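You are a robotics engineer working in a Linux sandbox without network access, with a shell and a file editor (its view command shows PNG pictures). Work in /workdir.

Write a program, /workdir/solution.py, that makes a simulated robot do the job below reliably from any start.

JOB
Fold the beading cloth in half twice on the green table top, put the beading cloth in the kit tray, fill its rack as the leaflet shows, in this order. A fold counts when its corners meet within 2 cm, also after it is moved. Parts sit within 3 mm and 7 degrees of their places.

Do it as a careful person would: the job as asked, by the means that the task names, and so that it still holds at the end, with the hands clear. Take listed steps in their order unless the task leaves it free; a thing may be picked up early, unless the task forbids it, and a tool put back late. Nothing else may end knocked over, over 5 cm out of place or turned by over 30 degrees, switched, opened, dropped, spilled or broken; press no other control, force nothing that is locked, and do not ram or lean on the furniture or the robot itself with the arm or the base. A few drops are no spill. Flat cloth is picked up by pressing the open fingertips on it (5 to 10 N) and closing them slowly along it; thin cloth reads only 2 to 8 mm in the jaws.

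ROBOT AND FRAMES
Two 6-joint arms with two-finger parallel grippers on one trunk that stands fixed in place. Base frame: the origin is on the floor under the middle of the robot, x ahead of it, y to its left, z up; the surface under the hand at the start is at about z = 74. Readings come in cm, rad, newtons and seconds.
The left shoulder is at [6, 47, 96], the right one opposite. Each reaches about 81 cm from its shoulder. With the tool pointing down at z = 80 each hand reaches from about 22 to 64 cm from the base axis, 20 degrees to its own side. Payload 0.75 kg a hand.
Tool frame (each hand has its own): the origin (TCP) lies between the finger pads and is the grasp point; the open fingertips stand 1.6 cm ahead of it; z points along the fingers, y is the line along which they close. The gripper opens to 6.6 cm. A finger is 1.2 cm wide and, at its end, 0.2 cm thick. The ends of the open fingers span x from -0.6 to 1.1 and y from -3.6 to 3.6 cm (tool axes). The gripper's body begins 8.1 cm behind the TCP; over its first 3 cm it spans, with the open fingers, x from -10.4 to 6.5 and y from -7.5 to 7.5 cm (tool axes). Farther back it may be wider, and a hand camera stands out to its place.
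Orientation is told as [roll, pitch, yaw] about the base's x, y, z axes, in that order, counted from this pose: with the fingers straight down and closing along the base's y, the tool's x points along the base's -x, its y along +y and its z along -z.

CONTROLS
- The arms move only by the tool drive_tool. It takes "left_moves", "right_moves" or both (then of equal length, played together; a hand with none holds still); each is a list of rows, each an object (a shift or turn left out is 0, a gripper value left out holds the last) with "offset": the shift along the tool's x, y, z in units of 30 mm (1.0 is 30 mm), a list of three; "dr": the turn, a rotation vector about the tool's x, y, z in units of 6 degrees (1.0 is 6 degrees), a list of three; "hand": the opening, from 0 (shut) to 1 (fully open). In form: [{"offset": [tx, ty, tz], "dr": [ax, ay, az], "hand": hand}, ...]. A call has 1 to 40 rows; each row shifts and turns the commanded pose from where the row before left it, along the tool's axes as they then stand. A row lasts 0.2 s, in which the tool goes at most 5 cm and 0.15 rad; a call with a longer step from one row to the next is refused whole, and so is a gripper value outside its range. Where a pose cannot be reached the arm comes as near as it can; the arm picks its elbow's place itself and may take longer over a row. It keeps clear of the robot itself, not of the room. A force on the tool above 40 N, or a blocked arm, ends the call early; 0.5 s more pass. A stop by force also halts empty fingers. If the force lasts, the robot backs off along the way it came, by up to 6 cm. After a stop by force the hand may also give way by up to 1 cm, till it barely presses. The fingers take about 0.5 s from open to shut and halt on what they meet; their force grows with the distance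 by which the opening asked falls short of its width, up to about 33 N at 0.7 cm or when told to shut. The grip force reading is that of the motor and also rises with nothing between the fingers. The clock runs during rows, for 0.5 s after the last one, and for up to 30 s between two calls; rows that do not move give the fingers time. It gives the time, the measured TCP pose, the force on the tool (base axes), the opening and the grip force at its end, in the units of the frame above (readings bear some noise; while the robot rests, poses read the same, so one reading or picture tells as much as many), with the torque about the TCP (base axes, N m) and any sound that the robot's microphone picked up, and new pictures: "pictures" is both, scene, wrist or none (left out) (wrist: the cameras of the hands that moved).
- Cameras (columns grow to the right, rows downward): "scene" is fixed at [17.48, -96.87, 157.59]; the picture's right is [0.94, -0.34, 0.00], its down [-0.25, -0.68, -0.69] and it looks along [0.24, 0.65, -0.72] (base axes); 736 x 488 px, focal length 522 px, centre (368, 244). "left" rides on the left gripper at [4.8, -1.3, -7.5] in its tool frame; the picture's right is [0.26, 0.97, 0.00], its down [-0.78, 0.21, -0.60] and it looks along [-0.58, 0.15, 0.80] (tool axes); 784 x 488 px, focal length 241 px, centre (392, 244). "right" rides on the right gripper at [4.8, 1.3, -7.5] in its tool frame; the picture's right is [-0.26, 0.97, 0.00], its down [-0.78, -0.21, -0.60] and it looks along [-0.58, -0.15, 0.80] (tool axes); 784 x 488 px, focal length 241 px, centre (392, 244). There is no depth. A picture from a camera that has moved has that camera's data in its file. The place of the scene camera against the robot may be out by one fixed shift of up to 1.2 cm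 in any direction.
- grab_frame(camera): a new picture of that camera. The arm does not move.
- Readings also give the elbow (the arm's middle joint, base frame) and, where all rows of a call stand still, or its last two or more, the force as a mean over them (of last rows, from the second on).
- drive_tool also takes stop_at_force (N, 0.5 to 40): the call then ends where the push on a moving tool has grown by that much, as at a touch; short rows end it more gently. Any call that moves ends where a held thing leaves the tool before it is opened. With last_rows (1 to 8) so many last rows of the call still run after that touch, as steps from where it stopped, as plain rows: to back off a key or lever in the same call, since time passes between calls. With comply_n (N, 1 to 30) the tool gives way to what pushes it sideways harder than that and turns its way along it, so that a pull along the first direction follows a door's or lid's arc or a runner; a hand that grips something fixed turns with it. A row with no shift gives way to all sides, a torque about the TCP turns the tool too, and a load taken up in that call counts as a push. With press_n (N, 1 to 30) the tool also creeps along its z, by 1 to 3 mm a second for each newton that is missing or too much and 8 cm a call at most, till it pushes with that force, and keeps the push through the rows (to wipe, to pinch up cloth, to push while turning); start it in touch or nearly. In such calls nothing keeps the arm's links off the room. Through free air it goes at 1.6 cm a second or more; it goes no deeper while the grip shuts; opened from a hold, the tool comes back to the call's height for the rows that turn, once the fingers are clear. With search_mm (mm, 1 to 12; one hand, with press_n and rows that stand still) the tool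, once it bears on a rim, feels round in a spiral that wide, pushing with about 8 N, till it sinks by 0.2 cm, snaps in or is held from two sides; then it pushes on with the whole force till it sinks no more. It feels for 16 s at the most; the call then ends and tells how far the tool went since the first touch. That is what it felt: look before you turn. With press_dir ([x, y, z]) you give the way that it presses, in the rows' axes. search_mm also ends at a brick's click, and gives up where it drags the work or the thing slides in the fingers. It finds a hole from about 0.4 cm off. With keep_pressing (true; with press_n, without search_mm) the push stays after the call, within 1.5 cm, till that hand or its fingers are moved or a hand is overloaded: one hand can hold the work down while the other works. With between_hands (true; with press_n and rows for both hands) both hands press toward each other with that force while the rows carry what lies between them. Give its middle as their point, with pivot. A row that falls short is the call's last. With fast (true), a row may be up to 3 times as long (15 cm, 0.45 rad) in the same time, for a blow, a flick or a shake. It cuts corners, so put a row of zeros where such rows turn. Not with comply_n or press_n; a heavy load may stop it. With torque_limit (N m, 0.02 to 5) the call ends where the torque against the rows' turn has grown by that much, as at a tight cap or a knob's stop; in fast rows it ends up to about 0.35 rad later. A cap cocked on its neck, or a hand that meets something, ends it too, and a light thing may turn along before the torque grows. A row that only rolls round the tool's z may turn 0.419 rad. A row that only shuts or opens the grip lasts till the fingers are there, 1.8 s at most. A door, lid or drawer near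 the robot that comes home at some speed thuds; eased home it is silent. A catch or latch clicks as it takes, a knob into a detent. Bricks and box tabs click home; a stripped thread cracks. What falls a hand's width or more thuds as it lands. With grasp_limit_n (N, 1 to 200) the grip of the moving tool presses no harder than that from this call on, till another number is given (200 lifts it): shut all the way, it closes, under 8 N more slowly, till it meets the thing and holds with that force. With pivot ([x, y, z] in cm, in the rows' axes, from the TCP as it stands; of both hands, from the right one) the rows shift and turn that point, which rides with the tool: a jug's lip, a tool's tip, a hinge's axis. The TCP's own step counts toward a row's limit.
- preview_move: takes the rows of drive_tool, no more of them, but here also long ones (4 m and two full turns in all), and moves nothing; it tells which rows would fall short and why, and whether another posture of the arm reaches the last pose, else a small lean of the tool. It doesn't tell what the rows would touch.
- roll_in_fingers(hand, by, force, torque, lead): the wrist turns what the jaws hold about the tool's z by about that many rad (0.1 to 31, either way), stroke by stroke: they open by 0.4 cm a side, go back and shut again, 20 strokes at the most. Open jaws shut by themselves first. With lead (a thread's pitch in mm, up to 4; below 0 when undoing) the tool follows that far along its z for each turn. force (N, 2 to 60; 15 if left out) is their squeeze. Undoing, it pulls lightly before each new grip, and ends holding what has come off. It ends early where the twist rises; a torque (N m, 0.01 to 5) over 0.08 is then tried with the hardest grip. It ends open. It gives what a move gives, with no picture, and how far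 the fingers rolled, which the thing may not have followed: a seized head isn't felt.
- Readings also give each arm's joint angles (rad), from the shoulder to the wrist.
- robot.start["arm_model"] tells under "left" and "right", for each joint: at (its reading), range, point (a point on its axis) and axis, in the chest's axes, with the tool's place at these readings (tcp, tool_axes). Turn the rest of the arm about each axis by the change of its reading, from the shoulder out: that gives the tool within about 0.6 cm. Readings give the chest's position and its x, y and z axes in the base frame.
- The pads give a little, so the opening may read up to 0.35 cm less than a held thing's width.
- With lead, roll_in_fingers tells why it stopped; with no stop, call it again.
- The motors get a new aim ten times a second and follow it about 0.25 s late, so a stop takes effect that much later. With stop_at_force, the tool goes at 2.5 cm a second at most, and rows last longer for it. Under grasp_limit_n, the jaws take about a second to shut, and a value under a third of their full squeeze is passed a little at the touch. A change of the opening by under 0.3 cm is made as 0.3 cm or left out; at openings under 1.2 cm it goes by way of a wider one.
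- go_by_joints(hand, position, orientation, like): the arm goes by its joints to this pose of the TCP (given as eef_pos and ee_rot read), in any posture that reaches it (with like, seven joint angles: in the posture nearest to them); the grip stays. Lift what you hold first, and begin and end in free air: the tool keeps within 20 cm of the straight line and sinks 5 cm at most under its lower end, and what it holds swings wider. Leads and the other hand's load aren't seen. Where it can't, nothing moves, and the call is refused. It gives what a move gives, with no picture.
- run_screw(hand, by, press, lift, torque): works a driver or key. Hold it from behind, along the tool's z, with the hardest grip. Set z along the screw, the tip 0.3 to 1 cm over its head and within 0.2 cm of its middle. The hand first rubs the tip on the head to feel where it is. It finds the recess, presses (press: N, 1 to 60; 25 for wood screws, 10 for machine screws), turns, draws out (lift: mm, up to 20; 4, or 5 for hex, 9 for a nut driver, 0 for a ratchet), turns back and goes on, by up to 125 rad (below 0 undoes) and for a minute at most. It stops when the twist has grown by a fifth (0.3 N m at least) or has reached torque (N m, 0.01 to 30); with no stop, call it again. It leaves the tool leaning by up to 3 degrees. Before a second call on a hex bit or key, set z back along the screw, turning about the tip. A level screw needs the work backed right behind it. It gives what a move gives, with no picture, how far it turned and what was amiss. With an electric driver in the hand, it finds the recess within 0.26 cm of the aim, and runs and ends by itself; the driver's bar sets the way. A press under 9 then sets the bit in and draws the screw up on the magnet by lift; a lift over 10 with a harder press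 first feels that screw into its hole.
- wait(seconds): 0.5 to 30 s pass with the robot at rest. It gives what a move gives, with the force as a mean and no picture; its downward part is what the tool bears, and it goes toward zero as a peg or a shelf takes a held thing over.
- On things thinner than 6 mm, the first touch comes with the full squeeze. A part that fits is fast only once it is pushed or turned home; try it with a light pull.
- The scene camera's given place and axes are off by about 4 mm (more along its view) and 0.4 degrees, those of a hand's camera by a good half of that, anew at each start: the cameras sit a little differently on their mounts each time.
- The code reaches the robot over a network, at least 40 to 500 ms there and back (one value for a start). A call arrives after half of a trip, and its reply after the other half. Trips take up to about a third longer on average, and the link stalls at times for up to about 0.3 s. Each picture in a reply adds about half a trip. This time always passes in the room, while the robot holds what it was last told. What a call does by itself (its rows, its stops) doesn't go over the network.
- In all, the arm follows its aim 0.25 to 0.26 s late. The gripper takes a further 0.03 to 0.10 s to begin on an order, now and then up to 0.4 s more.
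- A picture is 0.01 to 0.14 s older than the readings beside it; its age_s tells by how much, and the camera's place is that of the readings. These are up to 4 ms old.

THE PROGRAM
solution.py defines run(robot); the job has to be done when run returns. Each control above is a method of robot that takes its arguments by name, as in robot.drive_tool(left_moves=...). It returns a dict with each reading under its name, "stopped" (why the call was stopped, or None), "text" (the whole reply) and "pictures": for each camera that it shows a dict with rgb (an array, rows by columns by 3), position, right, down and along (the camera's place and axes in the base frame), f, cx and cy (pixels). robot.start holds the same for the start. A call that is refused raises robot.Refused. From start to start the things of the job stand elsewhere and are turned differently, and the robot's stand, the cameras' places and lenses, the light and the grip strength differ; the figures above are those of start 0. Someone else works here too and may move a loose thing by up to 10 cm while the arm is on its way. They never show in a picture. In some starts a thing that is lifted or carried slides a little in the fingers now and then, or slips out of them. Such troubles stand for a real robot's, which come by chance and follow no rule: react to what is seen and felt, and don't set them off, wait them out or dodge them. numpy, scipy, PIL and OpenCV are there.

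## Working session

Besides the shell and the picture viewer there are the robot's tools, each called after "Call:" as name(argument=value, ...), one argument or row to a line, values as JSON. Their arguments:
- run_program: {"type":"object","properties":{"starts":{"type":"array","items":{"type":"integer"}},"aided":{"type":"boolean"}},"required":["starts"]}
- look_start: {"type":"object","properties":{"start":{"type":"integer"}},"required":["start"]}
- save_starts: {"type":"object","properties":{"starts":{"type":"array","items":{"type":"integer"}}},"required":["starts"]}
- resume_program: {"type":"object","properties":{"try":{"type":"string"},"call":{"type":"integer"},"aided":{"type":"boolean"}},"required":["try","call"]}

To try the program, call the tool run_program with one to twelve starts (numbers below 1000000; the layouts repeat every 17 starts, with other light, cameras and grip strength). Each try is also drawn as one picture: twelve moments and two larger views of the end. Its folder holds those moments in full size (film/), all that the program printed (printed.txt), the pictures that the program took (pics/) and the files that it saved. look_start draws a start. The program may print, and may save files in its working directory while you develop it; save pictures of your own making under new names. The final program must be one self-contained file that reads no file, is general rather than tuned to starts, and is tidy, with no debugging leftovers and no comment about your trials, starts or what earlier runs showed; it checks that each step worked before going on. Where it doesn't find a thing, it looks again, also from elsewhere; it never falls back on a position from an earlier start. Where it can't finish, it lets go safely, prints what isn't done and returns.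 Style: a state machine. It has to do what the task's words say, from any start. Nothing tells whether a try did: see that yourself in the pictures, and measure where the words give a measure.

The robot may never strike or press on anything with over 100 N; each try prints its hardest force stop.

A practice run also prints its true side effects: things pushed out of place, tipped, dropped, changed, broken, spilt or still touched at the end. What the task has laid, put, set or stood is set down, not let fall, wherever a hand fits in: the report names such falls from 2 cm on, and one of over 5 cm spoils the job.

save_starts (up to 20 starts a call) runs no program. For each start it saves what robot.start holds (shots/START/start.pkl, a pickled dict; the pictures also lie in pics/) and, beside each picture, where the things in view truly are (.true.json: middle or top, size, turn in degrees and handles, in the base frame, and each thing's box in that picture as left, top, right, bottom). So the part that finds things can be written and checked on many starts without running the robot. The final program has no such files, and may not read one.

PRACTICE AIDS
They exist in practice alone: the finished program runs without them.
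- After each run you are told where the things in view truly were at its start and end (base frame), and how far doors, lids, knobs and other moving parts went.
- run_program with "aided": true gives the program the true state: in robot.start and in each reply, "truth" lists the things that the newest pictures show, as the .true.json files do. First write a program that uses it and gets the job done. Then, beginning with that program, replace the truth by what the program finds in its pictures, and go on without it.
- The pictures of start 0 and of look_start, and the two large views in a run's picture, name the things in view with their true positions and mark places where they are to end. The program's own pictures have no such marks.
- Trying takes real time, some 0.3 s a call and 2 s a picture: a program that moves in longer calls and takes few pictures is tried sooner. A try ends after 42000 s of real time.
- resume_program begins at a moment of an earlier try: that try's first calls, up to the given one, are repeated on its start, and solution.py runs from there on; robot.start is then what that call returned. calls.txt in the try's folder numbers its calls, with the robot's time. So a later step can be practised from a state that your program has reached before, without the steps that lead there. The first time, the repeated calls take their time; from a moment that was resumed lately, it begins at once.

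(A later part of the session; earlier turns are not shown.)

```bash
cd /workdir && cat src/d_rig.py src/e_cloth.py
```

```text
# ------------------------------------------------------------------- motion

class Rig:
    """Both arms, moved in true poses, and their calibrated cameras."""

    def __init__(self, robot):
        self.robot, self.reply, self.world = robot, robot.start, World()
        self.green = {side: (-0.085, -0.2) for side in SIDES}
        self.aim = {side: self.reading(side) for side in SIDES}  # the commanded poses, as read
        self.calls = 0  #DBG
        self.truth = robot.start.get("truth")  #DBG

    def reading(self, side):
        R = Rotation.from_euler("xyz", self.reply[side + "_ee_rot"]).as_matrix() @ POINTING_DOWN
        return np.array(self.reply[side + "_eef_pos"]), R

    def pose(self, side):
        return self.world.true_pose(side, *self.reading(side))

    def opening(self, side):
        return self.reply[side + "_opening"]

    def drive(self, rows, **options):
        """Play each side's rows; returns why the arms stopped early, or None."""
        count = max(len(r) for r in rows.values())
        for first in range(0, count, 40):
            chunk = {side: (r + [{}] * (count - len(r)))[first:first + 40] for side, r in rows.items()}
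            extras = {key: value for key, value in options.items() if key != "pictures" or first + 40 >= count}
            self.reply = self.robot.drive_tool(**{side + "_moves": r for side, r in chunk.items()}, **extras)
            for side, played in chunk.items():
                p, R = self.aim[side]
                for row in played:
                    p, R = p + R @ row.get("offset", (0, 0, 0)) * 3, R @ turn(np.radians(row.get("dr", (0, 0, 0))) * 6)
                lost = self.reply["stopped"] or "press_n" in options or norm(p - self.reading(side)[0]) > 2.5
                self.aim[side] = self.reading(side) if lost else (p, R)
            self.calls += 1  #DBG
            self.truth = self.reply.get("truth") or self.truth  #DBG
            dbg(f"  [{self.calls}] t{self.reply['t']} w{time.time() - T0:.0f} n{count}", *[f"{s[0]} {self.pose(s)[0]} {np.degrees(self.pose(s)[1][2, 1]):.2f} F{self.reply[s + '_wrist_force'][2]} T{(self.pose(s)[1].T @ self.reply[s + '_torque'])[0]:.2f} o{self.opening(s)} g{self.reply[s + '_gripper_force']}" for s in rows], *options.keys(), self.reply["stopped"] or "")  #DBG
            if self.reply["stopped"]:
                break
        return self.reply["stopped"]

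    def rows(self, ways, step=3.5, jaw=None):
        """Rows that take the hands together through their lists of true poses.

        A pose may have the jaws' opening as a third item; jaw sets it at once.
        """
        rows = {side: [] for side in ways}
        now = {side: self.aim[side] for side in ways}
        width = {side: self.opening(side) for side in ways}
        for stage in zip(*ways.values()):
            goals = {side: self.world.read_pose(side, *pose[:2]) for side, pose in zip(ways, stage)}
            legs = {side: (p - now[side][0], now[side][1].T @ turn_between(now[side][1], R)) for side, (p, R) in goals.items()}
            count = int(max(np.ceil(max(norm(d) / step, norm(w) / min(0.14, 0.05 * step), 1)) for d, w in legs.values()))
            for (side, (d, w)), pose in zip(legs.items(), stage):
                for i in range(count):
                    R = now[side][1] @ turn(w * i / count)
                    row = {"offset": (R.T @ d / count / 3).tolist(), "dr": (np.degrees(w) / count / 6).tolist()}
                    if len(pose) > 2:
                        row["hand"] = float(np.clip(np.interp(i + 1, [0, count], [width[side], pose[2]]) / JAW, 0, 1))
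                    elif jaw is not None:
                        row["hand"] = float(np.clip(jaw / JAW, 0, 1))
                    rows[side].append(row)
                width[side] = pose[2] if len(pose) > 2 else width[side]
            now = goals
        return rows

    def move(self, ways, step=3.5, jaw=None, rest=0, **options):
        return self.drive({side: r + [{}] * rest for side, r in self.rows(ways, step, jaw).items()}, **options)

    def go(self, side, p, R=None, **options):
        return self.move({side: [(np.asarray(p, float), self.pose(side)[1] if R is None else R)]}, **options)

    def jaws(self, sides, width, rows=2, **options):
        return self.drive({side: [{"hand": float(np.clip(width / JAW, 0, 1))}] * rows for side in sides}, **options)

    @staticmethod
    def backed_off(side, p, R, rise):
        """A pose a little above this one, from which every joint comes down the same way."""
        axes, places = arm_joints(side, p, R)
        J = np.vstack([np.cross(axes, p - places).T, axes.T])
        back = np.linalg.lstsq(J, np.r_[UP * rise, 0, 0, 0], rcond=1e-3)[0]
        back[[1, 2, 4]] = np.where(back[[1, 2, 4]] < 0, -1, 1) * np.maximum(abs(back[[1, 2, 4]]), 0.018)
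        back[[0, 3, 5]] = 0.014, -0.025, 0.03
        d, w = np.split(J @ back, 2)
        return p + d, turn(w) @ R

    def settle(self, goals, within=0.15, tries=4, rise=1.0, **options):
        """Bring the hands exactly to their true poses; returns whether they are there.

        Each try comes down the same way, so friction holds the joints back
        alike and even a very small correction is followed.
        """
        for _ in range(tries):
            backs = {side: self.backed_off(side, p, R, rise) for side, (p, R) in goals.items()}
            ways = {side: [backs[side], backs[side], goal, goal, goal] for side, goal in goals.items()}
            if self.move(ways, step=2.5, **options):
                return False
            for side in goals:
                self.aim[side] = self.reading(side)
            dbg("     settle", {s[0]: (p - self.pose(s)[0], np.degrees(turn_between(self.pose(s)[1], R))) for s, (p, R) in goals.items()})  #DBG
            goals = {side: (p, R) for side, (p, R) in goals.items()
                     if max(norm(p - self.pose(side)[0]), 20 * norm(turn_between(self.pose(side)[1], R))) > within}
            if not goals:
                return True
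        return False

    def view(self, side, learn=True):
        """The hand's picture in the last reply, with the fingers masked and the pose fitted."""
        view = View(self.reply["pictures"][side], self.green[side])
        self.green[side] = view.green
        view.centre, view.axes = self.world.mount[side]
        for sign in (1, -1):
            for hull in FINGER_HULLS:
                outline = np.round(view.pixel(place_finger(hull, self.opening(side), sign))).astype(np.int32)
                cv2.fillConvexPoly(view.blind, cv2.convexHull(outline), 1)
        view.blind = cv2.dilate(view.blind, np.ones((5, 5), np.uint8))
        view.tool = self.pose(side)
        view.centre, view.axes = self.world.camera(side, *view.tool)
        if self.world.table_found:
            self.world.locate(side, view, *self.reading(side), learn=learn)
            dbg("     view", side, getattr(view, "fit", [0] * 3)[:3], view.rack_fit, view.surprise[:3], np.degrees(view.surprise[3:6]))  #DBG
        pickle.dump(dict(side=side, pic=self.reply["pictures"][side], centre=view.centre, axes=view.axes, tool=view.tool, blind=np.packbits(view.blind), opening=self.opening(side), reading=self.reading(side), truth=self.truth, world=self.world.__dict__), open(f"v{self.calls:03d}_{side}.pkl", "wb"))  #DBG
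        return view

    def look(self, *sides, learn=True):
        """Fresh pictures from hands at rest."""
        for _ in range(3):
            self.drive({side: [{}] for side in sides}, pictures="wrist")
            if all(side in self.reply["pictures"] for side in sides):
                return [self.view(side, learn) for side in sides]
        raise Trouble("a hand camera gives no picture")


# -------------------------------------------------------------------- cloth

class Cloth:
    """The cloth's outline on a level surface, put together from some pictures.

    Its corners run near left, near right, far right, far left.
    """

    CELL = 0.15

    def __init__(self, views, centre, z=TABLE_Z + 0.1, span=42.0):
        grid = level_grid(centre[:2] - span, centre[:2] + span, self.CELL, z)
        orange, weight = np.zeros((2,) + grid.shape[:2], np.float32)
        for view in views:
            value, seen = view.from_above(view.is_cloth(), grid)
            dark, _ = view.from_above(view.rgb.max(axis=2) < 0.22 * view.level, grid)
            sharpness = seen * (dark < 0.1) * ((view.centre[2] - z) / norm(grid - view.centre) ** 2) ** 4
            orange += value * sharpness
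            weight += sharpness
        mask = cv2.morphologyEx((orange > 0.5 * weight).astype(np.uint8), cv2.MORPH_CLOSE, np.ones((7, 7), np.uint8))
        mask = cv2.morphologyEx(mask, cv2.MORPH_OPEN, np.ones((3, 3), np.uint8))
        outlines = cv2.findContours(mask, cv2.RETR_EXTERNAL, cv2.CHAIN_APPROX_NONE)[0]
        outline = max(outlines, key=cv2.contourArea, default=np.zeros((1, 1, 2), np.int32))
        self.area = cv2.contourArea(outline) * self.CELL ** 2
        j, i = outline[:, 0].T
        self.edge = grid[i, j]
        self.clear = cv2.erode((weight > 0).astype(np.uint8), np.ones((7, 7), np.uint8))[i, j] > 0
        self.mask, self.grid = mask, grid  #DBG
        yaw = wrap(-np.radians(cv2.minAreaRect(outline)[2]), np.pi / 2)
        self.ahead, self.left = toward(yaw), toward(yaw + np.pi / 2)
        found = [self.corner(a * self.ahead, b * self.left) for a, b in ((-1, 1), (-1, -1), (1, -1), (1, 1))]
        self.corners, self.sure = (np.array(column) for column in zip(*found))
        self.centre = self.corners.mean(axis=0)
        self.size = np.array([np.ptp(self.edge @ self.ahead), np.ptp(self.edge @ self.left)])

    def corner(self, a, b):
        """The corner between the edges that face a and b, and whether both are in plain sight there."""
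        tip = self.edge[np.argmax(self.edge @ (a + b))]
        u, v = (self.edge - tip) @ a, (self.edge - tip) @ b
        lines = []
        for across, along in ((u, v), (v, u)):
            near = self.clear & (along < -0.5) & (along > -4.0) & (abs(across) < -0.6 * along)
            if near.sum() < 12:
                return tip, False
            lines.append(np.polyfit(along[near], across[near], 1))
        shift = np.linalg.solve([[1.0, -lines[0][0]], [-lines[1][0], 1.0]], [lines[0][1], lines[1][1]])
        return (tip + shift[0] * a + shift[1] * b, True) if norm(shift) < 0.8 else (tip, False)

    def rim(self, through, direction):
        """Where the line through a point leaves the cloth in this direction."""
        off = abs((self.edge - through) @ np.cross(UP, direction))
        return through + direction * ((self.edge[off < off.min() + 1.0] - through) @ direction).max()
```

```bash
cd /workdir && cat e20.py dev/exp.py
```

```text
X=np.array([1.,0,0]); Y=np.array([0,1.,0])
LAY=((5.5,9.6),(9,5.8),(12,2.8),(14.5,1.4))
LET=((15.4,1.4,1.5),(16.6,1.8,3),(17.4,3,4.2),(17.4,8,4.2))
def reaching(side, tip, R, axis, most=57.5):
    for angle in np.radians(np.arange(0, 61, 2)):
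        poses = [(tip - Q[:, 2] * TIP, Q) for Q in (turn(axis * s * angle) @ R for s in (1, -1))]
        best = min(poses, key=lambda pose: stretch(side, *pose))
        if stretch(side, *best) < most: break
    return best
def tip(rig,h):
    p,R=rig.pose(h); return p+R[:,2]*TIP
def gather(rig,G,op,force,lev=6,comply=True,shift=0,least=0.15):
    rig.settle({h:(p+UP*0.9,R) for h,(p,R) in G.items()},within=0.25,tries=3)
    dn=np.mean([R.T@-UP for _,R in G.values()],axis=0).tolist()
    rig.drive({h:[{}]*5 for h in G},press_n=force,press_dir=dn)
    if lev: rig.drive({h:[{}]*lev for h in G},press_n=force+2,comply_n=1,press_dir=dn)
    for _ in range(6):
        if not rig.drive({h:[{'hand':float(w)/JAW,'dr':[0,0,0.1*(-1)**i],'offset':[0,shift/27*(i<9),0]} for i,w in enumerate(np.r_[np.linspace(rig.opening(h),1.15,10)[1:],0,0,0,0])] for h in G},press_n=force,press_dir=dn,pictures='both',**(dict(comply_n=1) if comply else {})): break
    dbg('GRIP',[rig.opening(h) for h in G])
    if min(rig.opening(h) for h in G)>=least: return True
    rig.drive({h:[{'hand':float(w)/JAW,'offset':[0,-shift/15,0]} for w in np.linspace(1.5,op,5)] for h in G})
    rig.move({h:[(p+UP*8,R)] for h,(p,R) in G.items()}); return False
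def aim(rig,M,R0,inset,z,op):
    for _ in range(3):
        r=unit(M['left']-M['right']); d=np.cross(r,UP); yaw=heading(r)
        rig.move({h:[reaching(h,at_height(M[h],TABLE_Z+12),turn(UP*yaw)@R0[h],d,58)] for h in SIDES},jaw=op,rest=1)
        old=dict(M); ok=True
        for h,v in zip(SIDES,rig.look(*SIDES)):
            c=Cloth([v],(old['left']+old['right'])/2,span=28,z=z[h]); a,b=np.argsort(-SIGN[h]*c.corners@r)[:2]
            m=(c.corners[a]+c.corners[b])/2; o=np.cross(UP,unit(c.corners[b]-c.corners[a])); o*=np.sign(o@r)*SIGN[h]
            M[h]=c.rim(m-o*4,o)-o*inset[h]; dbg('own',h,c.corners[[a,b],:2].ravel(),c.sure[[a,b]],M[h]); ok&=c.sure[[a,b]].all() and norm(M[h]-old[h])<2.5
        if ok: break
    r=unit(M['left']-M['right']); d=np.cross(r,UP)
    return {h:reaching(h,at_height(M[h],z[h]+0.1),turn(UP*heading(r))@R0[h],d,58.5) for h in SIDES}
def fold1(rig):
    W=rig.world; cl=Cloth(rig.vs,at_height(W.table,0)+[-8,0,0]); corners(rig)
    M={h:cl.rim(cl.centre,SIGN[h]*cl.left)-SIGN[h]*cl.left*1.8 for h in SIDES}
    for _ in range(3):
        G=aim(rig,M,{'left':attitude(-np.pi),'right':attitude(0)},dict(left=1.3,right=1.6),dict(left=74.1,right=74.1),4.2)
        if gather(rig,G,4.2,6,comply=False): break
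    lo=W.tray[1]+TRAY_HALF+17.5; yc=min(-4.5,cl.centre[1]) if lo<-4.5 else max(lo,-2)
    edge=from_frame(W.table,[-30,into_frame(W.table,[25,yc,0])[1],0])[0]; hem=np.array([max(29.0,edge+4.5),yc,TABLE_Z]); d=X
    x0=max(21.0,edge-3.5); over=x0<edge-2.5; s0=x0-hem[0]
    T={h:at_height(tip(rig,h),TABLE_Z) for h in G}; C=(T['left']+T['right'])/2; r=unit(T['left']-T['right']); half=norm(T['left']-C)-0.2
    tw=turn(UP*wrap(heading(d)+np.pi/2-heading(r),np.pi)); r2=tw@r
    up=lambda h,z: reaching(h,C+SIGN[h]*half*r+UP*z,G[h][1],r,58)
    at=lambda h,s,z,*w: (*reaching(h,hem+d*s+SIGN[h]*half*r2+UP*z,tw@G[h][1],r2),*w)
    rig.move({h:[up(h,12),up(h,20),at(h,s0,20),at(h,s0,20),at(h,s0,20),at(h,s0,17),at(h,s0,12.5 if over else 15.6)] for h in G},step=2.8,rest=2,pictures='both'); corners(rig,'f1 hang'); dbg('OVER',over,edge,tip(rig,'left'),tip(rig,'right'))
    for h in G: rig.aim[h]=rig.reading(h)
    rig.move({h:[at(h,*a) for a in ((2,12.2 if over else 13.0),)+LAY] for h in G},step=1.8,rest=1)
    rig.move({h:[at(h,*a) for a in LET] for h in G},step=1.2)
    rig.move({h:[(hem+[10,14*SIGN[h],14],attitude(-SIGN[h]*0.8)),(hem+[5,10.5*SIGN[h],19],attitude(0))] for h in SIDES},jaw=4.2,rest=2,pictures='both')
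    report(corners(rig,'FOLD1')); return hem
def nip(rig,edge,inward,outer,op,force,lean,level=True,pace=0.33,floor=TABLE_Z,flip=0,side='right'):
    R=attitude(heading(inward)-np.pi/2+flip*np.pi,np.radians(lean),heading(inward)); p=at_height(edge+inward*(outer+op/2),floor+0.15)-R[:,2]*TIP
    rig.move({side:[(p+UP*10,R),(p+UP*4,R)]},jaw=op)
    rig.settle({side:(p+UP*1.1,R)},within=0.2,tries=3); dn=(R.T@-UP).tolist()
    rig.drive({side:[{}]*(4 if level else 7)},press_n=force,press_dir=dn)
    if level: rig.drive({side:[{}]*6},press_n=force,comply_n=1,press_dir=dn,pictures='wrist')
    p0,R0=rig.pose(side); ws=np.linspace(op,1.15,int((op-1.15)/pace)+1); d=(ws[0]-ws[1])/2*(R.T@inward)/3
    rows=[{'hand':float(w)/JAW,'offset':d.tolist(),'dr':[0,0,0.1*(-1)**i]} for i,w in enumerate(ws[1:])]+[{'hand':0,'offset':(d/2).tolist(),'dr':[0,0,0.1*(-1)**i]} for i in range(6)]
    rig.drive({side:rows},press_n=force,press_dir=dn,pictures='both'); p1,R1=rig.pose(side)
    r=dict(out=(p0+R0[:,2]*TIP-edge)@inward-op/2,z=p0[2]-TIP-74,r0=np.degrees(R0[2,1]),r1=np.degrees(R1[2,1]),mv=(p1-p0)@inward,o=rig.opening(side))
    dbg('NIP',' '.join(f'{a} {b:.2f}' for a,b in r.items())); return r['out']+op
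def top(rig): return [t for t in rig.truth if t['name']=='beading cloth'][0]['top_z']
def low(O,z,R,axis,*w):
    p,Q=reaching('right',O+UP*z,R,axis)
    return (p+UP*(abs(Q[2,1])*w[0]/2 if w else 0),Q,*w)
def fold2(rig,hem,S):
    W=rig.world; vs={h:rig.view(h) for h in SIDES}; c=Cloth(vs.values(),hem+X*8,span=26,z=74.3); dbg('own',c.corners[:,:2].ravel(),c.sure)
    ey=unit(c.corners[0]-c.corners[1]); ex=np.cross(ey,UP); R=attitude(heading(ex)); v=vs['right']
    cr=Cloth([v],hem+X*8,span=26,z=74.2); B=cr.corners[1]; dbg('ownB',B,cr.sure)
    P=cr.rim(B+ex*S+ey*5,-ey); rig.move({'left':[(np.array([33,28,96.]),attitude(0))],'right':[(P+ey*2+UP*9,R)]})
    d=nip(rig,P,ey,-0.7,4.8,12,2.5); corners(rig,'pinch2')
    T=at_height(tip(rig,'right'),TABLE_Z); yL=max(W.tray[1]+TRAY_HALF+17.5,0.0); s=max(0,T[1]+32.2-d-yL)
    at=lambda O,a,z,*w: low(O+ey*a,z,R,ex,*w)
    rig.move({'right':[at(T,1,4),at(T,4-s/2,9),at(T,7-s,12),at(T,12-s,13)]},step=2,rest=2,pictures='both'); tr=corners(rig,'top2')
    c=Cloth([rig.view('right')],hem+X*8,span=26,z=74.3); dbg('ownF',c.corners[:,:2].ravel(),c.sure)
    F=at_height(c.corners[3],TABLE_Z); A=F-ex*16.2
    ey=unit(ey+np.cross(UP,ey)*np.clip((A-T+ex*S)@np.cross(UP,ey)/26,-.2,.2)); ex=np.cross(ey,UP); R=attitude(heading(ex))
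    Gl=A+ex*(S-0.6)-ey*(d-0.3)
    rig.move({'right':[at(Gl,-8,9)]},step=2,rest=1,pictures='both'); c=Cloth([rig.view('right')],hem+X*8,span=26,z=74.25); rig.aim['right']=rig.reading('right'); tr=corners(rig,'mid2')
    A=at_height(c.rim(F-X*12.5-Y*4,Y),TABLE_Z); A[0]=F[0]-16.2; dbg('OWNA',A-[min(tr[[0,3],0]),max(tr[[0,3],1]),74])
    Gl=A+ex*(S-0.3)-ey*(d-0.5); dbg('GOAL',Gl,A,np.degrees(heading(ex)))
    rig.move({'right':[at(Gl,-2,3.6),at(Gl,0,1.7)]},step=1.5,rest=1,pictures='both'); dbg('TIP',tip(rig,'right'),Gl); corners(rig,'down2')
    rig.move({'right':[at(Gl,0.6,1.7,1.5),at(Gl,1.8,1.8,3.5),at(Gl,1.8,1.8,3.5),at(Gl,2.5,8,3.5)]},step=1.2)
    c=see(rig,A+X*8-Y*8,'FOLD2')
    if top(rig)>76.9:
        A=at_height(c.corners[0],TABLE_Z); P=lambda u,w,z: low(A+c.ahead*u-c.left*w,z,R,ex,0); way=[(6.5,7.5,1.8),(13,2,1.8),(18,-2,2.4)]
        rig.move({'right':[P(*way[0][:2],7),P(*way[0])]},step=2.5,jaw=0,rest=1); rig.aim['right']=rig.reading('right')
        rig.move({'right':[P(*w) for w in way[1:]]+[P(*way[-1][:2],8)]},step=1.5); c=see(rig,c.centre,'SW1')
    return c
def see(rig,O,tag):
    rig.move({'right':[(*reaching('right',at_height(O-X*0.5,TABLE_Z+18),attitude(0.26),X),6.6)]},rest=2,pictures='both'); report(corners(rig,tag))
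    c=Cloth([rig.view('right')],O,span=22,z=74.8); dbg('ownQ',c.corners[:,:2].ravel(),c.sure,c.size,c.area); return c
def hold(rig,c,s,stay):
    P=at_height(c.rim(c.centre,-c.left)+c.left*10.5,TABLE_Z); to=heading(P-shoulder('left')); R=attitude(to+np.pi/2,np.radians(32),to); p=P-R[:,2]*TIP; dn=(R.T@-UP).tolist()
    rig.move({'left':[(p+UP*12+Y*4,R),(p+UP*5,R),(p+UP*2.2,R)],'right':[(at_height(P-Y*24,92),attitude(0))]*3},jaw=0,rest=1)
    rig.drive({'left':[{}]*6},press_n=4,press_dir=dn)
    if s>1: n=int(s/1.0)+1; rig.drive({'left':[{'offset':(R.T@Y*s/n/3).tolist()}]*n+[{}]},press_n=4,press_dir=dn)
    if not stay: leave(rig)
def leave(rig):
    p,R=rig.pose('left'); rig.move({'left':[(p+UP*5,R),(p+UP*12+Y*16,R)]},step=2.8)
def scoop(rig,c,lean,w,b,anchor):
    ey=c.left; E=at_height(c.rim(c.centre,-ey),TABLE_Z); th=np.radians(lean); R=attitude(heading(c.ahead),th,heading(ey)); across=R[:,1]; dn=(R.T@-UP).tolist()
    if anchor: hold(rig,c,0,True)
    start=min(-1.0,b-w*np.cos(th)); p=E+ey*start+across*w/2-R[:,2]*TIP
    rig.move({'right':[(p+UP*9,R),(p+UP*4,R)]},jaw=w)
    rig.settle({'right':(p+UP*0.9,R)},within=0.25,tries=2)
    rig.drive({'right':[{}]*5},press_n=4,press_dir=dn); z0=(tip(rig,'right')-rig.pose('right')[1][:,1]*w/2)[2]
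    s=b-w*np.cos(th)-start; n=int(s/0.4)+1
    rig.drive({'right':[{'offset':(R.T@ey*s/n/3).tolist()}]*n+[{}]},press_n=4,press_dir=dn,pictures='both'); corners(rig,'slid')
    ws=np.linspace(w,1.15,int((w-1.15)/0.31)+1); d=R.T@(ey*np.cos(th)-UP*np.sin(th))/2/3
    rows=[{'hand':float(v)/JAW,'offset':(d*(ws[0]-ws[1])).tolist()} for v in ws[1:]]+[{'hand':0,'offset':(d*0.2*(i<3)).tolist(),'dr':[0,0,0.1*(-1)**i]} for i in range(6)]
    rig.drive({'right':rows},press_n=4,press_dir=dn,pictures='both'); corners(rig,'shut'); T=tip(rig,'right')
    if anchor: leave(rig)
    p,R=rig.pose('right'); rig.move({'right':[(p+UP*1.0,R),(p+UP*2.2,R)]},step=1.0,rest=2,pictures='wrist')
    dbg('BITE',lean,w,b,anchor,'o',rig.opening('right'),'z0 %.2f z %.2f b %.1f'%(z0-74,T[2]-74,(T-E)@ey)); corners(rig,'up'); return th
def let(w,E,ty,a,z):
    return [w(E-ty*0.1,z,a,.4,1.6),w(E-ty*0.4,z+.2,a,.4,3.4),w(E-ty*1.4,z+2,a,.4,3.8),w(E-ty*2.5,z+7,a,.4,3.8)]
def w(p,z,a,lean,*o):
    R=attitude(a,lean,a+np.pi/2); return (p+UP*z-R[:,2]*TIP,R,*o)
def trial(rig,c,th):
    T=at_height(tip(rig,'right'),TABLE_Z); a=heading(c.ahead); ey=c.left
    rig.move({'right':[w(T,4,a,th),w(T-ey*1,8,a,th),w(T-ey*3,6,a,th)]},step=2,rest=1,pictures='both'); corners(rig,'high'); rig.aim['right']=rig.reading('right')
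    rig.move({'right':[w(T-ey*6.5,1.5,a,.4)]},step=1.5,rest=1,pictures='both'); corners(rig,'over')
    rig.move({'right':let(w,T-ey*6.5,ey,a,1.4)},step=1.2)
    return see(rig,c.centre-ey*6,'BACK')
def carry(rig,c,th):
    W=rig.world; tx,ty=toward(W.tray[2]),toward(W.tray[2]+np.pi/2); ex=c.ahead; T=at_height(tip(rig,'right'),TABLE_Z)
    E=from_frame(W.tray,[20,-6.2,TABLE_Z]); K=E+ty*17+tx*0.5; a=np.clip(wrap(heading(K-T)+np.pi/2),-0.6,0.6); a0=W.tray[2]
    rig.move({'right':[w(T,4,heading(ex),th),w(T+(K-T)*0.4,7,a*0.6,th),w(K,7,a*0.4,th)]},step=2,rest=1,pictures='both'); report(corners(rig,'carry'))
    rig.move({'right':[w(E+ty*10,6.5,a0,th),w(E+ty*4,5,a0,th)]},step=2,rest=1); rig.aim['right']=rig.reading('right')
    rig.move({'right':[w(E,2.1,a0,.4)]},step=1.5,rest=1,pictures='both'); report(corners(rig,'over'))
    rig.move({'right':let(w,E,ty,a0,2.0)},step=1.2)
    see(rig,from_frame(W.tray,[20,0,74]),'END'); dbg('INTRAY',into_frame(W.tray,corners(rig))[:,:2].ravel())
def place(rig,c):
    s=rig.world.tray[1]+TRAY_HALF+16-c.rim(c.centre,-c.left)[1]
    if s<1: return c
    hold(rig,c,s,False); return see(rig,c.centre+Y*s,'moved')
V=[(42,4.0,2.2,0),(42,4.0,3.4,0),(42,4.0,3.2,1),(32,4.6,3.2,1),(32,4.6,2.4,0),(42,4.0,2.0,1)]
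def main(robot):
    rig=boot(robot); hem=fold1(rig); c=fold2(rig,hem,9.2); k=variant(range(6))
    c=place(rig,c); c=trial(rig,c,scoop(rig,c,*V[k]))
    c=place(rig,c); carry(rig,c,scoop(rig,c,*V[(k+3)%6]))
def boot(robot):
    rig=Rig(robot); W=rig.world; r0=robot.start
    shots={h:[(View(r0['pictures'][h]),rig.opening(h))] for h in SIDES}
    for h in SIDES: W.mount[h]=mounted_camera(h,fit_mount(h,shots[h]))
    W.find_table([View(r0['pictures']['scene'])]+[rig.view(h) for h in SIDES])
    vs=[rig.view(h) for h in SIDES]
    rig.move({"left":[(np.array([33,20,96.]),attitude(-0.3))],"right":[(np.array([28,-27,96.]),attitude(0.0))]}); vs+=rig.look(*SIDES)
    W.set_tray(W.search_tray(vs)); dbg('tray0',W.tray)
    vs[-1]=rig.view('right'); rig.vs=vs
    dbg('table',W.table,'tray',W.tray)
    return rig
def keep(rig): pickle.dump(rig.world.__dict__,open('/workdir/world.pkl','wb'))
def again(robot):
    rig=Rig(robot); rig.world.__dict__.update(pickle.load(open('/workdir/world.pkl','rb'))); return rig
def corners(rig,tag=''):
    t=[t for t in (rig.truth or []) if t['name']=='beading cloth']
    if not t: return np.zeros((4,3))
    t=t[0]; dbg(tag,'TRUE',t['own_corners'],t['top_z'],t['lies_open']); return np.array(t['own_corners'])
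def snap(rig,tag='',sides=SIDES):
    rig.drive({h:[{}] for h in sides},pictures='both'); return corners(rig,tag)
def variant(L):
    import os
    k=0
    while True:
        try: os.mkdir(f'/workdir/vars/{k}'); break
        except FileExistsError: k+=1
    dbg('VARIANT',k,L[k%len(L)]); return L[k%len(L)]
def leaning(h,tip,yaw,to,most=57.5,least=0):
    for lean in np.radians(np.arange(least,70,2)):
        R=attitude(yaw,lean,to); p=tip-R[:,2]*TIP
        if stretch(h,p,R)<most: break
    return p,R
def pinch(rig,G,op=6.5,force=9,n=14):
    rig.move({h:[(p+UP*6,R)] for h,(p,R) in G.items()},jaw=op)
    rig.settle({h:(p+UP*0.9,R) for h,(p,R) in G.items()},within=0.25,tries=3)
    for h in G:
        dn=(G[h][1].T@-UP).tolist()
        rig.drive({h:[{}]*5},press_n=force,press_dir=dn,keep_pressing=True)
    for h in G:
        dn=(G[h][1].T@-UP).tolist()
        rig.drive({h:[{}]*7},press_n=force+2,press_dir=dn,comply_n=1,keep_pressing=True)
    dn=np.mean([G[h][1].T@-UP for h in G],axis=0).tolist()
    for _ in range(6):
        if not rig.drive({h:[{'hand':float(w)/JAW,'dr':[0,0,0.1*(-1)**i]} for i,w in enumerate(np.r_[np.arange(rig.opening(h)-op/n,1.1,-op/n),0,0,0,0])] for h in G},press_n=force,comply_n=1,press_dir=dn): break
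def report(c,tag=''):
    dbg(tag,'PAIRS',np.round([norm(c[a]-c[b]) for a,b in((0,3),(1,2),(0,1),(3,2),(0,2),(1,3))],1))

def drag(rig,D,force=3,R=None):
    "D: side -> (from, to)"
    Rr={h:R or attitude(-SIGN[h]*np.pi/2) for h in D}
    rig.move({h:[(at_height(a,TABLE_Z+TIP+6),Rr[h])] for h,(a,b) in D.items()},jaw=0)
    rig.settle({h:(at_height(a,TABLE_Z+TIP+1.3),Rr[h]) for h,(a,b) in D.items()},within=0.4,tries=2)
    rig.drive({h:[{}]*5 for h in D},press_n=force); snap(rig,'pressed',['right'])
    rig.drive({h:[{'offset':(Rr[h].T@at_height(b-a,0)/24).tolist()}]*8+[{}] for h,(a,b) in D.items()},press_n=force)
    rig.move({h:[(rig.pose(h)[0]+UP*7,Rr[h])] for h in D},step=2)
def run(robot):
    try: main(robot)
    except Exception:
        import traceback; dbg('CRASH',traceback.format_exc()[-600:].replace('\n',' | '))
```

```bash
cd /workdir && cat src/f_parts.py
```

```text
# -------------------------------------------------------------------- parts

class Part:
    """A round part: a stack of cylinders (from, to, radius, look) along an axis from its foot."""

    def __init__(self, name, foot, axis=UP):
        self.name, self.foot, self.axis = name, np.array(foot, float), unit(axis)
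        self.height, self.sections = SHAPES[name]
        self.radius = max(section[2] for section in self.sections)

    def at(self, height):
        return self.foot + self.axis * height

    @property
    def middle(self):
        return self.at(self.height / 2)

    @property
    def upright(self):
        return self.axis[2] > 0.9

    def moved(self, shift, rotation=np.eye(3), about=0.0):
        """The part shifted, and turned about the point at this height of its axis."""
        axis = rotation @ self.axis
        return Part(self.name, self.at(about) + shift - axis * about, axis)

    def into(self, p, R):
        return Part(self.name, R.T @ (self.foot - p), R.T @ self.axis)

    def out_of(self, p, R):
        return Part(self.name, p + R @ self.foot, R @ self.axis)

    def depth_of(self, points):
        """How deep points lie in the part; below zero they are outside."""
        z = (points - self.foot) @ self.axis
        r = norm(points - self.foot - z[..., None] * self.axis)
        return np.max([np.minimum(radius - r, np.minimum(z - low, high - z)) for low, high, radius, _ in self.sections], axis=0)

    def outlines(self, view, margin=0.0):
        """Each section's look and its outline in the picture, the farthest first."""
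        ring = circle(np.zeros(3), 1.0, self.axis, 20)[0]
        for low, high, radius, look in sorted(self.sections, key=lambda s: -norm(self.at((s[0] + s[1]) / 2) - view.centre)):
            rims = np.vstack([self.at(z) + ring * (radius + margin) for z in (low - margin, high + margin)])
            yield look, cv2.convexHull(view.pixel(rims).clip(-2000, 2000).astype(np.float32))[:, 0]

    def cover(self, view, margin):
        """Mask the part in a picture."""
        if (self.middle - view.centre) @ view.axes[:, 2] > self.height / 2 + 1:
            for _, outline in self.outlines(view, margin):
                cv2.fillConvexPoly(view.blind, np.round(outline).astype(np.int32), 1)

    def match(self, view):
        """The area in cm2 by which the picture's colours speak for the part, and its area in sight."""
        outlines = list(self.outlines(view))
        corners = np.vstack([outline for _, outline in outlines])
        low = np.floor(corners.min(axis=0)).astype(int)
        size = np.ceil(corners.max(axis=0)).astype(int) - low + 1
        if size.max() > 400:
            return 0.0, 0.0
        labels = np.zeros(size[::-1], np.uint8)
        for k, (_, outline) in enumerate(outlines):
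            cv2.fillConvexPoly(labels, np.round((outline - low) * 16).astype(np.int32), k + 1, shift=4)
        votes = count = 0.0
        for k, (look, _) in enumerate(outlines):
            uv = np.argwhere(labels == k + 1)[:, ::-1] + low
            u, v = uv[view.open_at(uv)].T
            votes, count = votes + view.looks[look][v, u].sum(), count + len(u)
        cell = ((self.middle - view.centre) @ view.axes[:, 2] / view.lens[0]) ** 2
        return votes * cell, count * cell

    def matched(self, view, shifts, axes=(), about=0.0):
        """The part moved along shifts, and turned about axes, to where its colours agree best."""
        part, best = self, self.match(view)[0]
        for size in (0.8, 0.4, 0.2, 0.1):
            steps = [(s * size * np.asarray(d), np.eye(3)) for d in shifts for s in (1, -1)]
            steps += [(np.zeros(3), turn(s * size * 0.3 * np.asarray(a))) for a in axes for s in (1, -1)]
            for _ in range(4):
                rated = [(other.match(view)[0], other) for other in (part.moved(*step, about) for step in steps)]
                score, other = max(rated, key=lambda pair: pair[0])
                if score <= best:
                    break
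                part, best = other, score
        return part

    def spill(self, view):
        """The share of the part's close surroundings that has the look of its topmost section."""
        outline = cv2.convexHull(np.vstack([outline for _, outline in self.outlines(view, 0.8)]))[:, 0]
        uv = np.linspace(outline, np.roll(outline, 1, axis=0), 4, endpoint=False).reshape(-1, 2)
        weight = np.tile(norm(outline - np.roll(outline, 1, axis=0)), 4) * view.open_at(uv)
        return float((sample(view.looks[self.sections[-1][3]], uv) > 0) @ weight / (weight.sum() + 1.0))

    def edges(self, eye):
        """Points and tangents of the edges that show from a camera's place."""
        level = (eye - self.foot) @ self.axis
        aside = eye - self.at(level)
        found = []
        for low, high, radius, _ in self.sections:
            for z, faces_eye in ((low, level < low), (high, level > high)):
                points, tangents = circle(self.at(z), radius, self.axis, 40)
                front = (points - self.at(z)) @ aside > radius ** 2
                found.append((points[front != faces_eye], tangents[front != faces_eye]))
            if norm(aside) > 1.2 * radius:
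                for angle in np.array([1, -1]) * np.arccos(radius / norm(aside)):
                    rim = turn(self.axis * angle) @ unit(aside) * radius
                    found.append(segment(self.at(low) + rim, self.at(high) + rim, int(2.5 * (high - low)) + 1))
        points, tangents = (np.vstack(column) for column in zip(*found))
        rays = points[:, None] + unit(eye - points)[:, None] * np.arange(0.1, 7, 0.15)[:, None]
        shown = self.depth_of(rays).max(axis=1) < 0.02
        return points[shown], tangents[shown]

    def fitted(self, view, spread, frame=np.eye(3), about=0.0, reaches=(5, 3, 2)):
        """The part laid on its edges in a picture, and the share of them that were found.

        spread tells how far it may shift along, and turn about, the axes of frame.
        """
        x, share = np.zeros(6), 0.0
        precision = np.diag(np.array(spread, float) ** -2.0)
        pivot = self.at(about)

        def part(e):
            return self.moved(frame @ e[:3], turn(frame @ e[3:]), about)

        def misfit(e):
            return ((view.pixel(pivot + frame @ e[:3] + arms @ turn(frame @ e[3:]).T) - found) * normal).sum(axis=1)

        for reach in reaches:
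            points, tangents = part(x).edges(view.centre)
            seen = view.sees(points)
            if seen.sum() < 8:
                return self, 0.0
            uv, normal = view.edge_normals(points[seen], tangents[seen])
            offset, strength = scan(view.rgb, uv, normal, reach)
            hit = strength > 0.04 * view.level
            arms = ((points[seen] - pivot - frame @ x[:3]) @ turn(frame @ x[3:]))[hit]
            found, normal = (uv + normal * offset[:, None])[hit], normal[hit]
            if hit.sum() < 8:
                return self, 0.0
            x, _ = robust_fit(misfit, x, np.zeros(6), precision, max(reach / 3, 0.8), rounds=3)
            share = (abs(misfit(x)) < 1.2).sum() / seen.sum()
            view.fit = (0, 0, 0, found[abs(misfit(x)) < 1.2], found[abs(misfit(x)) >= 1.2])  #DBG
            view.pairs = (found, normal, points[seen][hit])  #DBG
        return part(x), share


def rest_poses(name, view, world, uv):
    """How a part may stand, and how it may lie, if its topmost section shows at this pixel."""
    model = Part(name, np.zeros(3))
    low, high = model.sections[-1][:2]
    floor = float(world.floor(view.on_plane(uv, TABLE_Z + model.height / 2)))
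    standing = Part(name, at_height(view.on_plane(uv, floor + 0.3 * low + 0.7 * high), floor))
    spot = view.on_plane(uv, floor + model.radius)
    lying = [Part(name, spot - toward(a) * (low + high) / 2, toward(a)) for a in np.radians(np.arange(0, 360, 20))]
    return [standing] + sorted(lying, key=lambda part: -part.match(view)[0])[:2]


def settled_on_edges(part, view):
    """A resting part fitted to a picture, and the share of its edges that were found."""
    spread = (0.4, 0.4, 0.07, 0.002, 0.002, 0.002 if part.upright else 0.1)
    return part.fitted(view, spread, about=part.height / 2)


def find_parts(view, world, names):
    """The loose parts of these names that a picture shows, each with a score up to 2."""
    candidates = []
    for name in names:
        mask = (view.looks[SHAPES[name][1][-1][3]] > 0) & (view.blind == 0)
        mask = cv2.morphologyEx(mask.astype(np.uint8), cv2.MORPH_OPEN, np.ones((3, 3), np.uint8))
        _, _, stats, centres = cv2.connectedComponentsWithStats(mask)
        for pixels, uv in zip(stats[1:, cv2.CC_STAT_AREA], centres[1:]):
            spot = view.on_plane(uv, TABLE_Z + 2.0)
            area = pixels * ((spot - view.centre) @ view.axes[:, 2] / view.lens[0]) ** 2
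            if not (0.4 < area < 60 and norm(spot - view.centre) < 55 and world.on_table(spot, -6.0)):
                continue
            for guess in rest_poses(name, view, world, uv):
                part = guess.matched(view, (AHEAD, LEFT), () if guess.upright else (UP,), guess.height / 2)
                part, share = settled_on_edges(part, view)
                votes, in_sight = part.match(view)
                part.range = float(norm(part.middle - view.centre))
                part.score = share + votes / max(in_sight, 1.0) - 2 * part.spill(view)
                if not part.upright:  # from afar a standing part looks much the same
                    part.score -= 0.2 + 0.03 * max(part.range - 22, 0.0)
                part.why = "%.2f %.1f/%.1f %.2f" % (share, votes, in_sight, part.spill(view))  #DBG
                whole = view.sees(part.edges(view.centre)[0]).mean() > 0.6
                if whole and part.score > 0.7 and world.on_table(part.middle, 0.8):
                    candidates.append(part)
    view.candidates = candidates  #DBG
    found = {}
    for part in sorted(candidates, key=lambda part: -part.score):
        rays = view.centre + np.linspace(0.5, 1.5, 80)[:, None] * (part.middle - view.centre)
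        if part.name not in found and all(other.depth_of(rays).max() < 0 for other in found.values()):
            found[part.name] = part
    return found
```

View /workdir/start0/pics/000_scene.png

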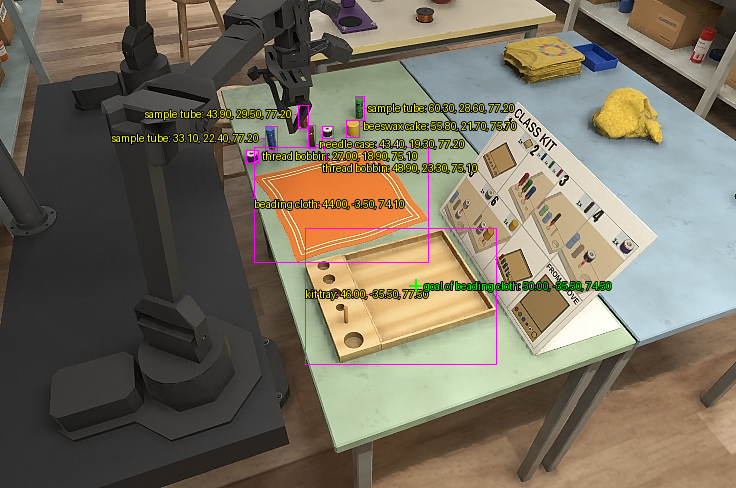

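```bash
cd /workdir && cat e21.py && cat dev/load.py s2.py vv.py t26.py tab.py && python3 tab.py 0 5 && ls runs | tail -20
```

```text
X=np.array([1.,0,0]); Y=np.array([0,1.,0])
NAMES=('sample tube','needle case','thread bobbin','beeswax cake')
def gather_truth(rig,D):
    for t in rig.truth:
        if t['name'] in NAMES and not any(norm(np.array(t['centre'])-u['centre'])<2 for u in D): D.append(t)
def main(robot):
    rig=boot(robot); W=rig.world; D=[]; gather_truth(rig,D)
    for k,(l,r) in enumerate((((40,24,96),(3.5,9.9,90)),((42,42,96),(3.5,2.1,86)),((54,33,96),(3.5,-5.2,88)),((34,40,96),(3.5,-9.5,83)))):
        rig.move({'left':[(np.array(l,float),attitude(0))],'right':[(from_frame(W.tray,r),attitude(np.pi/2))]},rest=2,pictures='both'); rig.view('left'); rig.view('right'); gather_truth(rig,D); dbg('SURVEY',k,rig.calls,W.tray)
    pickle.dump(D,open('parts.pkl','wb'))
    for t in D:
        c=np.array(t['centre']); h=t['size'][2]; others=[np.array(u['centre']) for u in D if u is not t]
        score=lambda a: min([min(norm(np.maximum(abs((turn(-UP*a)@(o-c))[:2])-[2.5,5],0)),3) for o in others])-0.2*abs(a)
        yaw=max(np.radians(np.arange(-90,91,10)),key=score); R=attitude(yaw); G=at_height(c,74+h-(0.3 if h<3 else 0.6 if h<4 else 0.9))-R[:,0]*0.25; w=t['size'][0]+2.0
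        if stretch('left',G,R)>58.5: continue
        rig.move({'left':[(at_height(rig.pose('left')[0],86),rig.pose('left')[1]),(at_height(G,88),R)]},jaw=w)
        rig.settle({'left':(at_height(G,84),R)},within=0.2,tries=2,pictures='wrist'); rig.view('left'); dbg('HOVER',t['name'],rig.calls,c)
        rig.settle({'left':(G,R)},within=0.2,tries=2,pictures='wrist'); rig.view('left'); dbg('AT',t['name'],rig.calls,c)
        rig.jaws(['left'],0,rows=2); dbg('GRIP',t['name'],rig.opening('left'))
        rig.move({'left':[(G+UP*5,R)]},rest=2,pictures='wrist'); rig.view('left'); dbg('HELD',t['name'],rig.calls,rig.opening('left'),[(u['centre'],u['tilt']) for u in rig.truth if u['name']==t['name'] and norm(np.array(u['centre'])[:2]-c[:2])<2],rig.pose('left')[0])
        rig.move({'left':[(G+UP*0.1,R)]},step=1.5,rest=2); rig.jaws(['left'],w,rows=2)
    rig.move({'left':[(at_height(rig.pose('left')[0],90),rig.pose('left')[1])]},pictures='both')
import glob,sys,os
src=''.join(open(f).read() for f in sorted(glob.glob('/workdir/src/*.py')))
exec(compile(src,'all','exec'),globals())
def dbg(*a):
    if VERB: print(*a)
VERB=False
def readpose(r,h): return np.array(r[h+'_eef_pos']),Rotation.from_euler('xyz',r[h+'_ee_rot']).as_matrix()@POINTING_DOWN
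def mkview(W,r,h):
    v=View(r['pictures'][h]); v.centre,v.axes=W.mount[h]
    for sg in(1,-1):
        for hull in FINGER_HULLS: cv2.fillConvexPoly(v.blind,cv2.convexHull(np.round(v.pixel(place_finger(hull,r[h+'_opening'],sg))).astype(np.int32)),1)
    v.blind=cv2.dilate(v.blind,np.ones((5,5),np.uint8))
    v.tool=W.true_pose(h,*readpose(r,h)); v.centre,v.axes=W.camera(h,*v.tool)
    return v
def draw(v):
    im=v.rgb.astype(np.uint8).copy(); im[v.blind>0,2]=120
    if hasattr(v,'fit'):
        for u in v.fit[3]: cv2.circle(im,tuple(np.round(u).astype(int).tolist()),1,(255,0,255),-1)
        for u in v.fit[4]: cv2.circle(im,tuple(np.round(u).astype(int).tolist()),2,(255,0,0),-1)
    return im
def sheet(ims,cols,sc,out='/workdir/v/a.png'):
    ims=[cv2.resize(i,None,fx=sc,fy=sc,interpolation=cv2.INTER_AREA if sc<1 else cv2.INTER_CUBIC) for i in ims]
    ims+=[ims[0]*0]*(-len(ims)%cols)
    cv2.imwrite(out,np.vstack([np.hstack(ims[i:i+cols]) for i in range(0,len(ims),cols)])[...,::-1])
def loadview(f):
    d=pickle.load(open(f,'rb')); v=View(d['pic']); v.centre,v.axes,v.tool=d['centre'],d['axes'],d['tool']
    v.blind=np.unpackbits(d['blind'])[:v.blind.size].reshape(v.blind.shape); v.d=d; v.W=World(); v.W.__dict__.update(d['world']); return v
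import sys,glob,re,ast,numpy as np
# compact: per tag (AD_y BC_y | e_x e_y)
for d in sorted(glob.glob(f'/workdir/runs/{sys.argv[1]}_*'),key=lambda s:int(s.split('start')[-1].split('_')[0])):
    out=[d.split('start')[-1]]
    for l in open(d+'/log.txt').read().splitlines():
        if l.startswith('VARIANT'): out.append(l.split(' ',2)[2])
        if l.startswith('CRASH'): out.append(l[-200:])
        if l.startswith('BITE'): out.append('\n     *'+l[5:])
        m=re.match(r'(.*) TRUE (\[\[.*\]\]) (\S+) (\S+)',l)
        if m and re.fullmatch(sys.argv[2],m[1]):
            c=np.array(ast.literal_eval(m[2])); P=[np.linalg.norm(c[a]-c[b]) for a,b in((0,3),(1,2),(0,1),(3,2),(0,2),(1,3))]; e=(c[1]+c[2]-c[0]-c[3])/2
            out.append(f'{m[1][:5]}({c[0,1]-c[3,1]:.1f} {c[1,1]-c[2,1]:.1f}|{e[0]:.1f} {e[1]:.1f}|{max(P):.1f})')
    print(*out)
import sys,glob,re,pickle,cv2
# vv.py RUN TAG starts..: write the right-hand view dumped at the call that TAG follows, print its path
for s in sys.argv[3:]:
    L=open(f'runs/{sys.argv[1]}_start{s}/log.txt').read().splitlines()
    for tag in sys.argv[2].split(','):
        for k in [i for i,l in enumerate(L) if l.startswith(tag+' TRUE')][:1]:
            n=int(re.findall(r'(?m)^  \[(\d+)\]','\n'.join(L[:k]))[-1]); d=pickle.load(open(f'runs/{sys.argv[1]}_start{s}/v{n:03d}_right.pkl','rb'))
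            cv2.imwrite(f'v/{tag}_{s}.png',d['pic']['rgb'][...,::-1]); print(f'v/{tag}_{s}.png')
exec(open('dev/load.py').read())
sheet([draw(loadview(f)) for f in sys.argv[1:]],2,0.9)
import json,pickle,sys,numpy as np
for s in sys.argv[1:]:
    d=pickle.load(open(f'shots/{s}/start.pkl','rb'))
    th={}
    for c in ('scene','left','right'):
        for t in json.load(open(f'shots/{s}/pics/000_{c}.true.json'))['things']:
            th[(t['name'],tuple(t.get('centre',t.get('top'))))]=t
    print('==',s,'L',d['left_eef_pos'],d['left_ee_rot'],'R',d['right_eef_pos'],d['right_ee_rot'],'chest',d['chest position'],'cam',d['pictures']['scene']['position'],d['pictures']['scene']['f'],d['pictures']['scene']['rgb'].shape,d['pictures']['left']['f'],d['pictures']['left']['rgb'].shape)
    parts=[]
    for (n,c),t in th.items():
        if n=='beading cloth': 
            k=np.array(t['corners']); print('  cloth',c,t['corners'],np.round(np.linalg.norm(k-np.roll(k,1,0),axis=1),1))
        elif n in('green table top','kit tray'): print('  ',n,c,t['size'],t['yaw'])
        else: parts.append(f"{n[:6]}{c[:2]}")
    print('  ',' '.join(parts))
== 0 L [41.06, 20.12, 98.48] [0.012, 0.017, -0.002] R [32.15, -14.69, 106.2] [-0.018, 0.014, 0.004] chest [0.0, 0.01, 96.0] cam [ 17.48 -96.87 157.59] 522.5 (488, 736, 3) 241.4 (488, 784, 3)
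  cloth (44.0, -3.5, 74.1) [[58.0, 14.2, 74.1], [25.8, 11.6, 74.1], [28.9, -20.6, 74.1], [61.1, -18.0, 74.1]] [32.3 32.3 32.3 32.3]
   green table top (54.5, -2.0, 74.0) [119.0, 59.0] -90.0
   kit tray (50.0, -35.5, 74.5) [22.6, 22.6] -90.0
   kit tray (46.0, -35.5, 77.5) [24.0, 32.0, 7.1] -90.0
   sample(43.9, 29.5) sample(60.3, 28.6) sample(33.1, 22.4) needle(43.4, 19.3) thread(27.0, 18.9) thread(48.9, 23.3) beeswa(55.8, 21.7)
== 5 L [39.0, 26.44, 101.24] [0.013, 0.016, -0.004] R [34.43, -7.43, 101.35] [-0.019, 0.014, 0.005] chest [0.01, -0.0, 95.99] cam [ -49.27 -155.96  162.93] 670.4 (488, 736, 3) 241.4 (488, 784, 3)
  cloth (44.7, -4.2, 74.1) [[60.5, 11.9, 74.1], [28.2, 12.7, 74.1], [28.1, -19.7, 74.1], [60.4, -20.3, 74.1]] [32.2 32.3 32.4 32.3]
   green table top (54.5, -2.0, 74.0) [119.0, 59.0] -90.0
   kit tray (50.0, -35.5, 74.5) [22.6, 22.6] -90.0
   kit tray (46.0, -35.5, 77.5) [24.0, 32.0, 7.1] -90.0
   sample(61.6, 25.1) sample(36.2, 20.5) sample(34.7, 45.3) needle(44.9, 35.3) thread(27.2, 17.8) thread(55.8, 37.7) beeswa(32.0, 28.9)
026_start47
026_start57
027_start0
027_start1
027_start10
027_start12
027_start13
027_start2
027_start3
027_start4
027_start5
027_start6
027_start7
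027_start8
028_start11
028_start14
028_start16
028_start3
028_start7
028_start9
```

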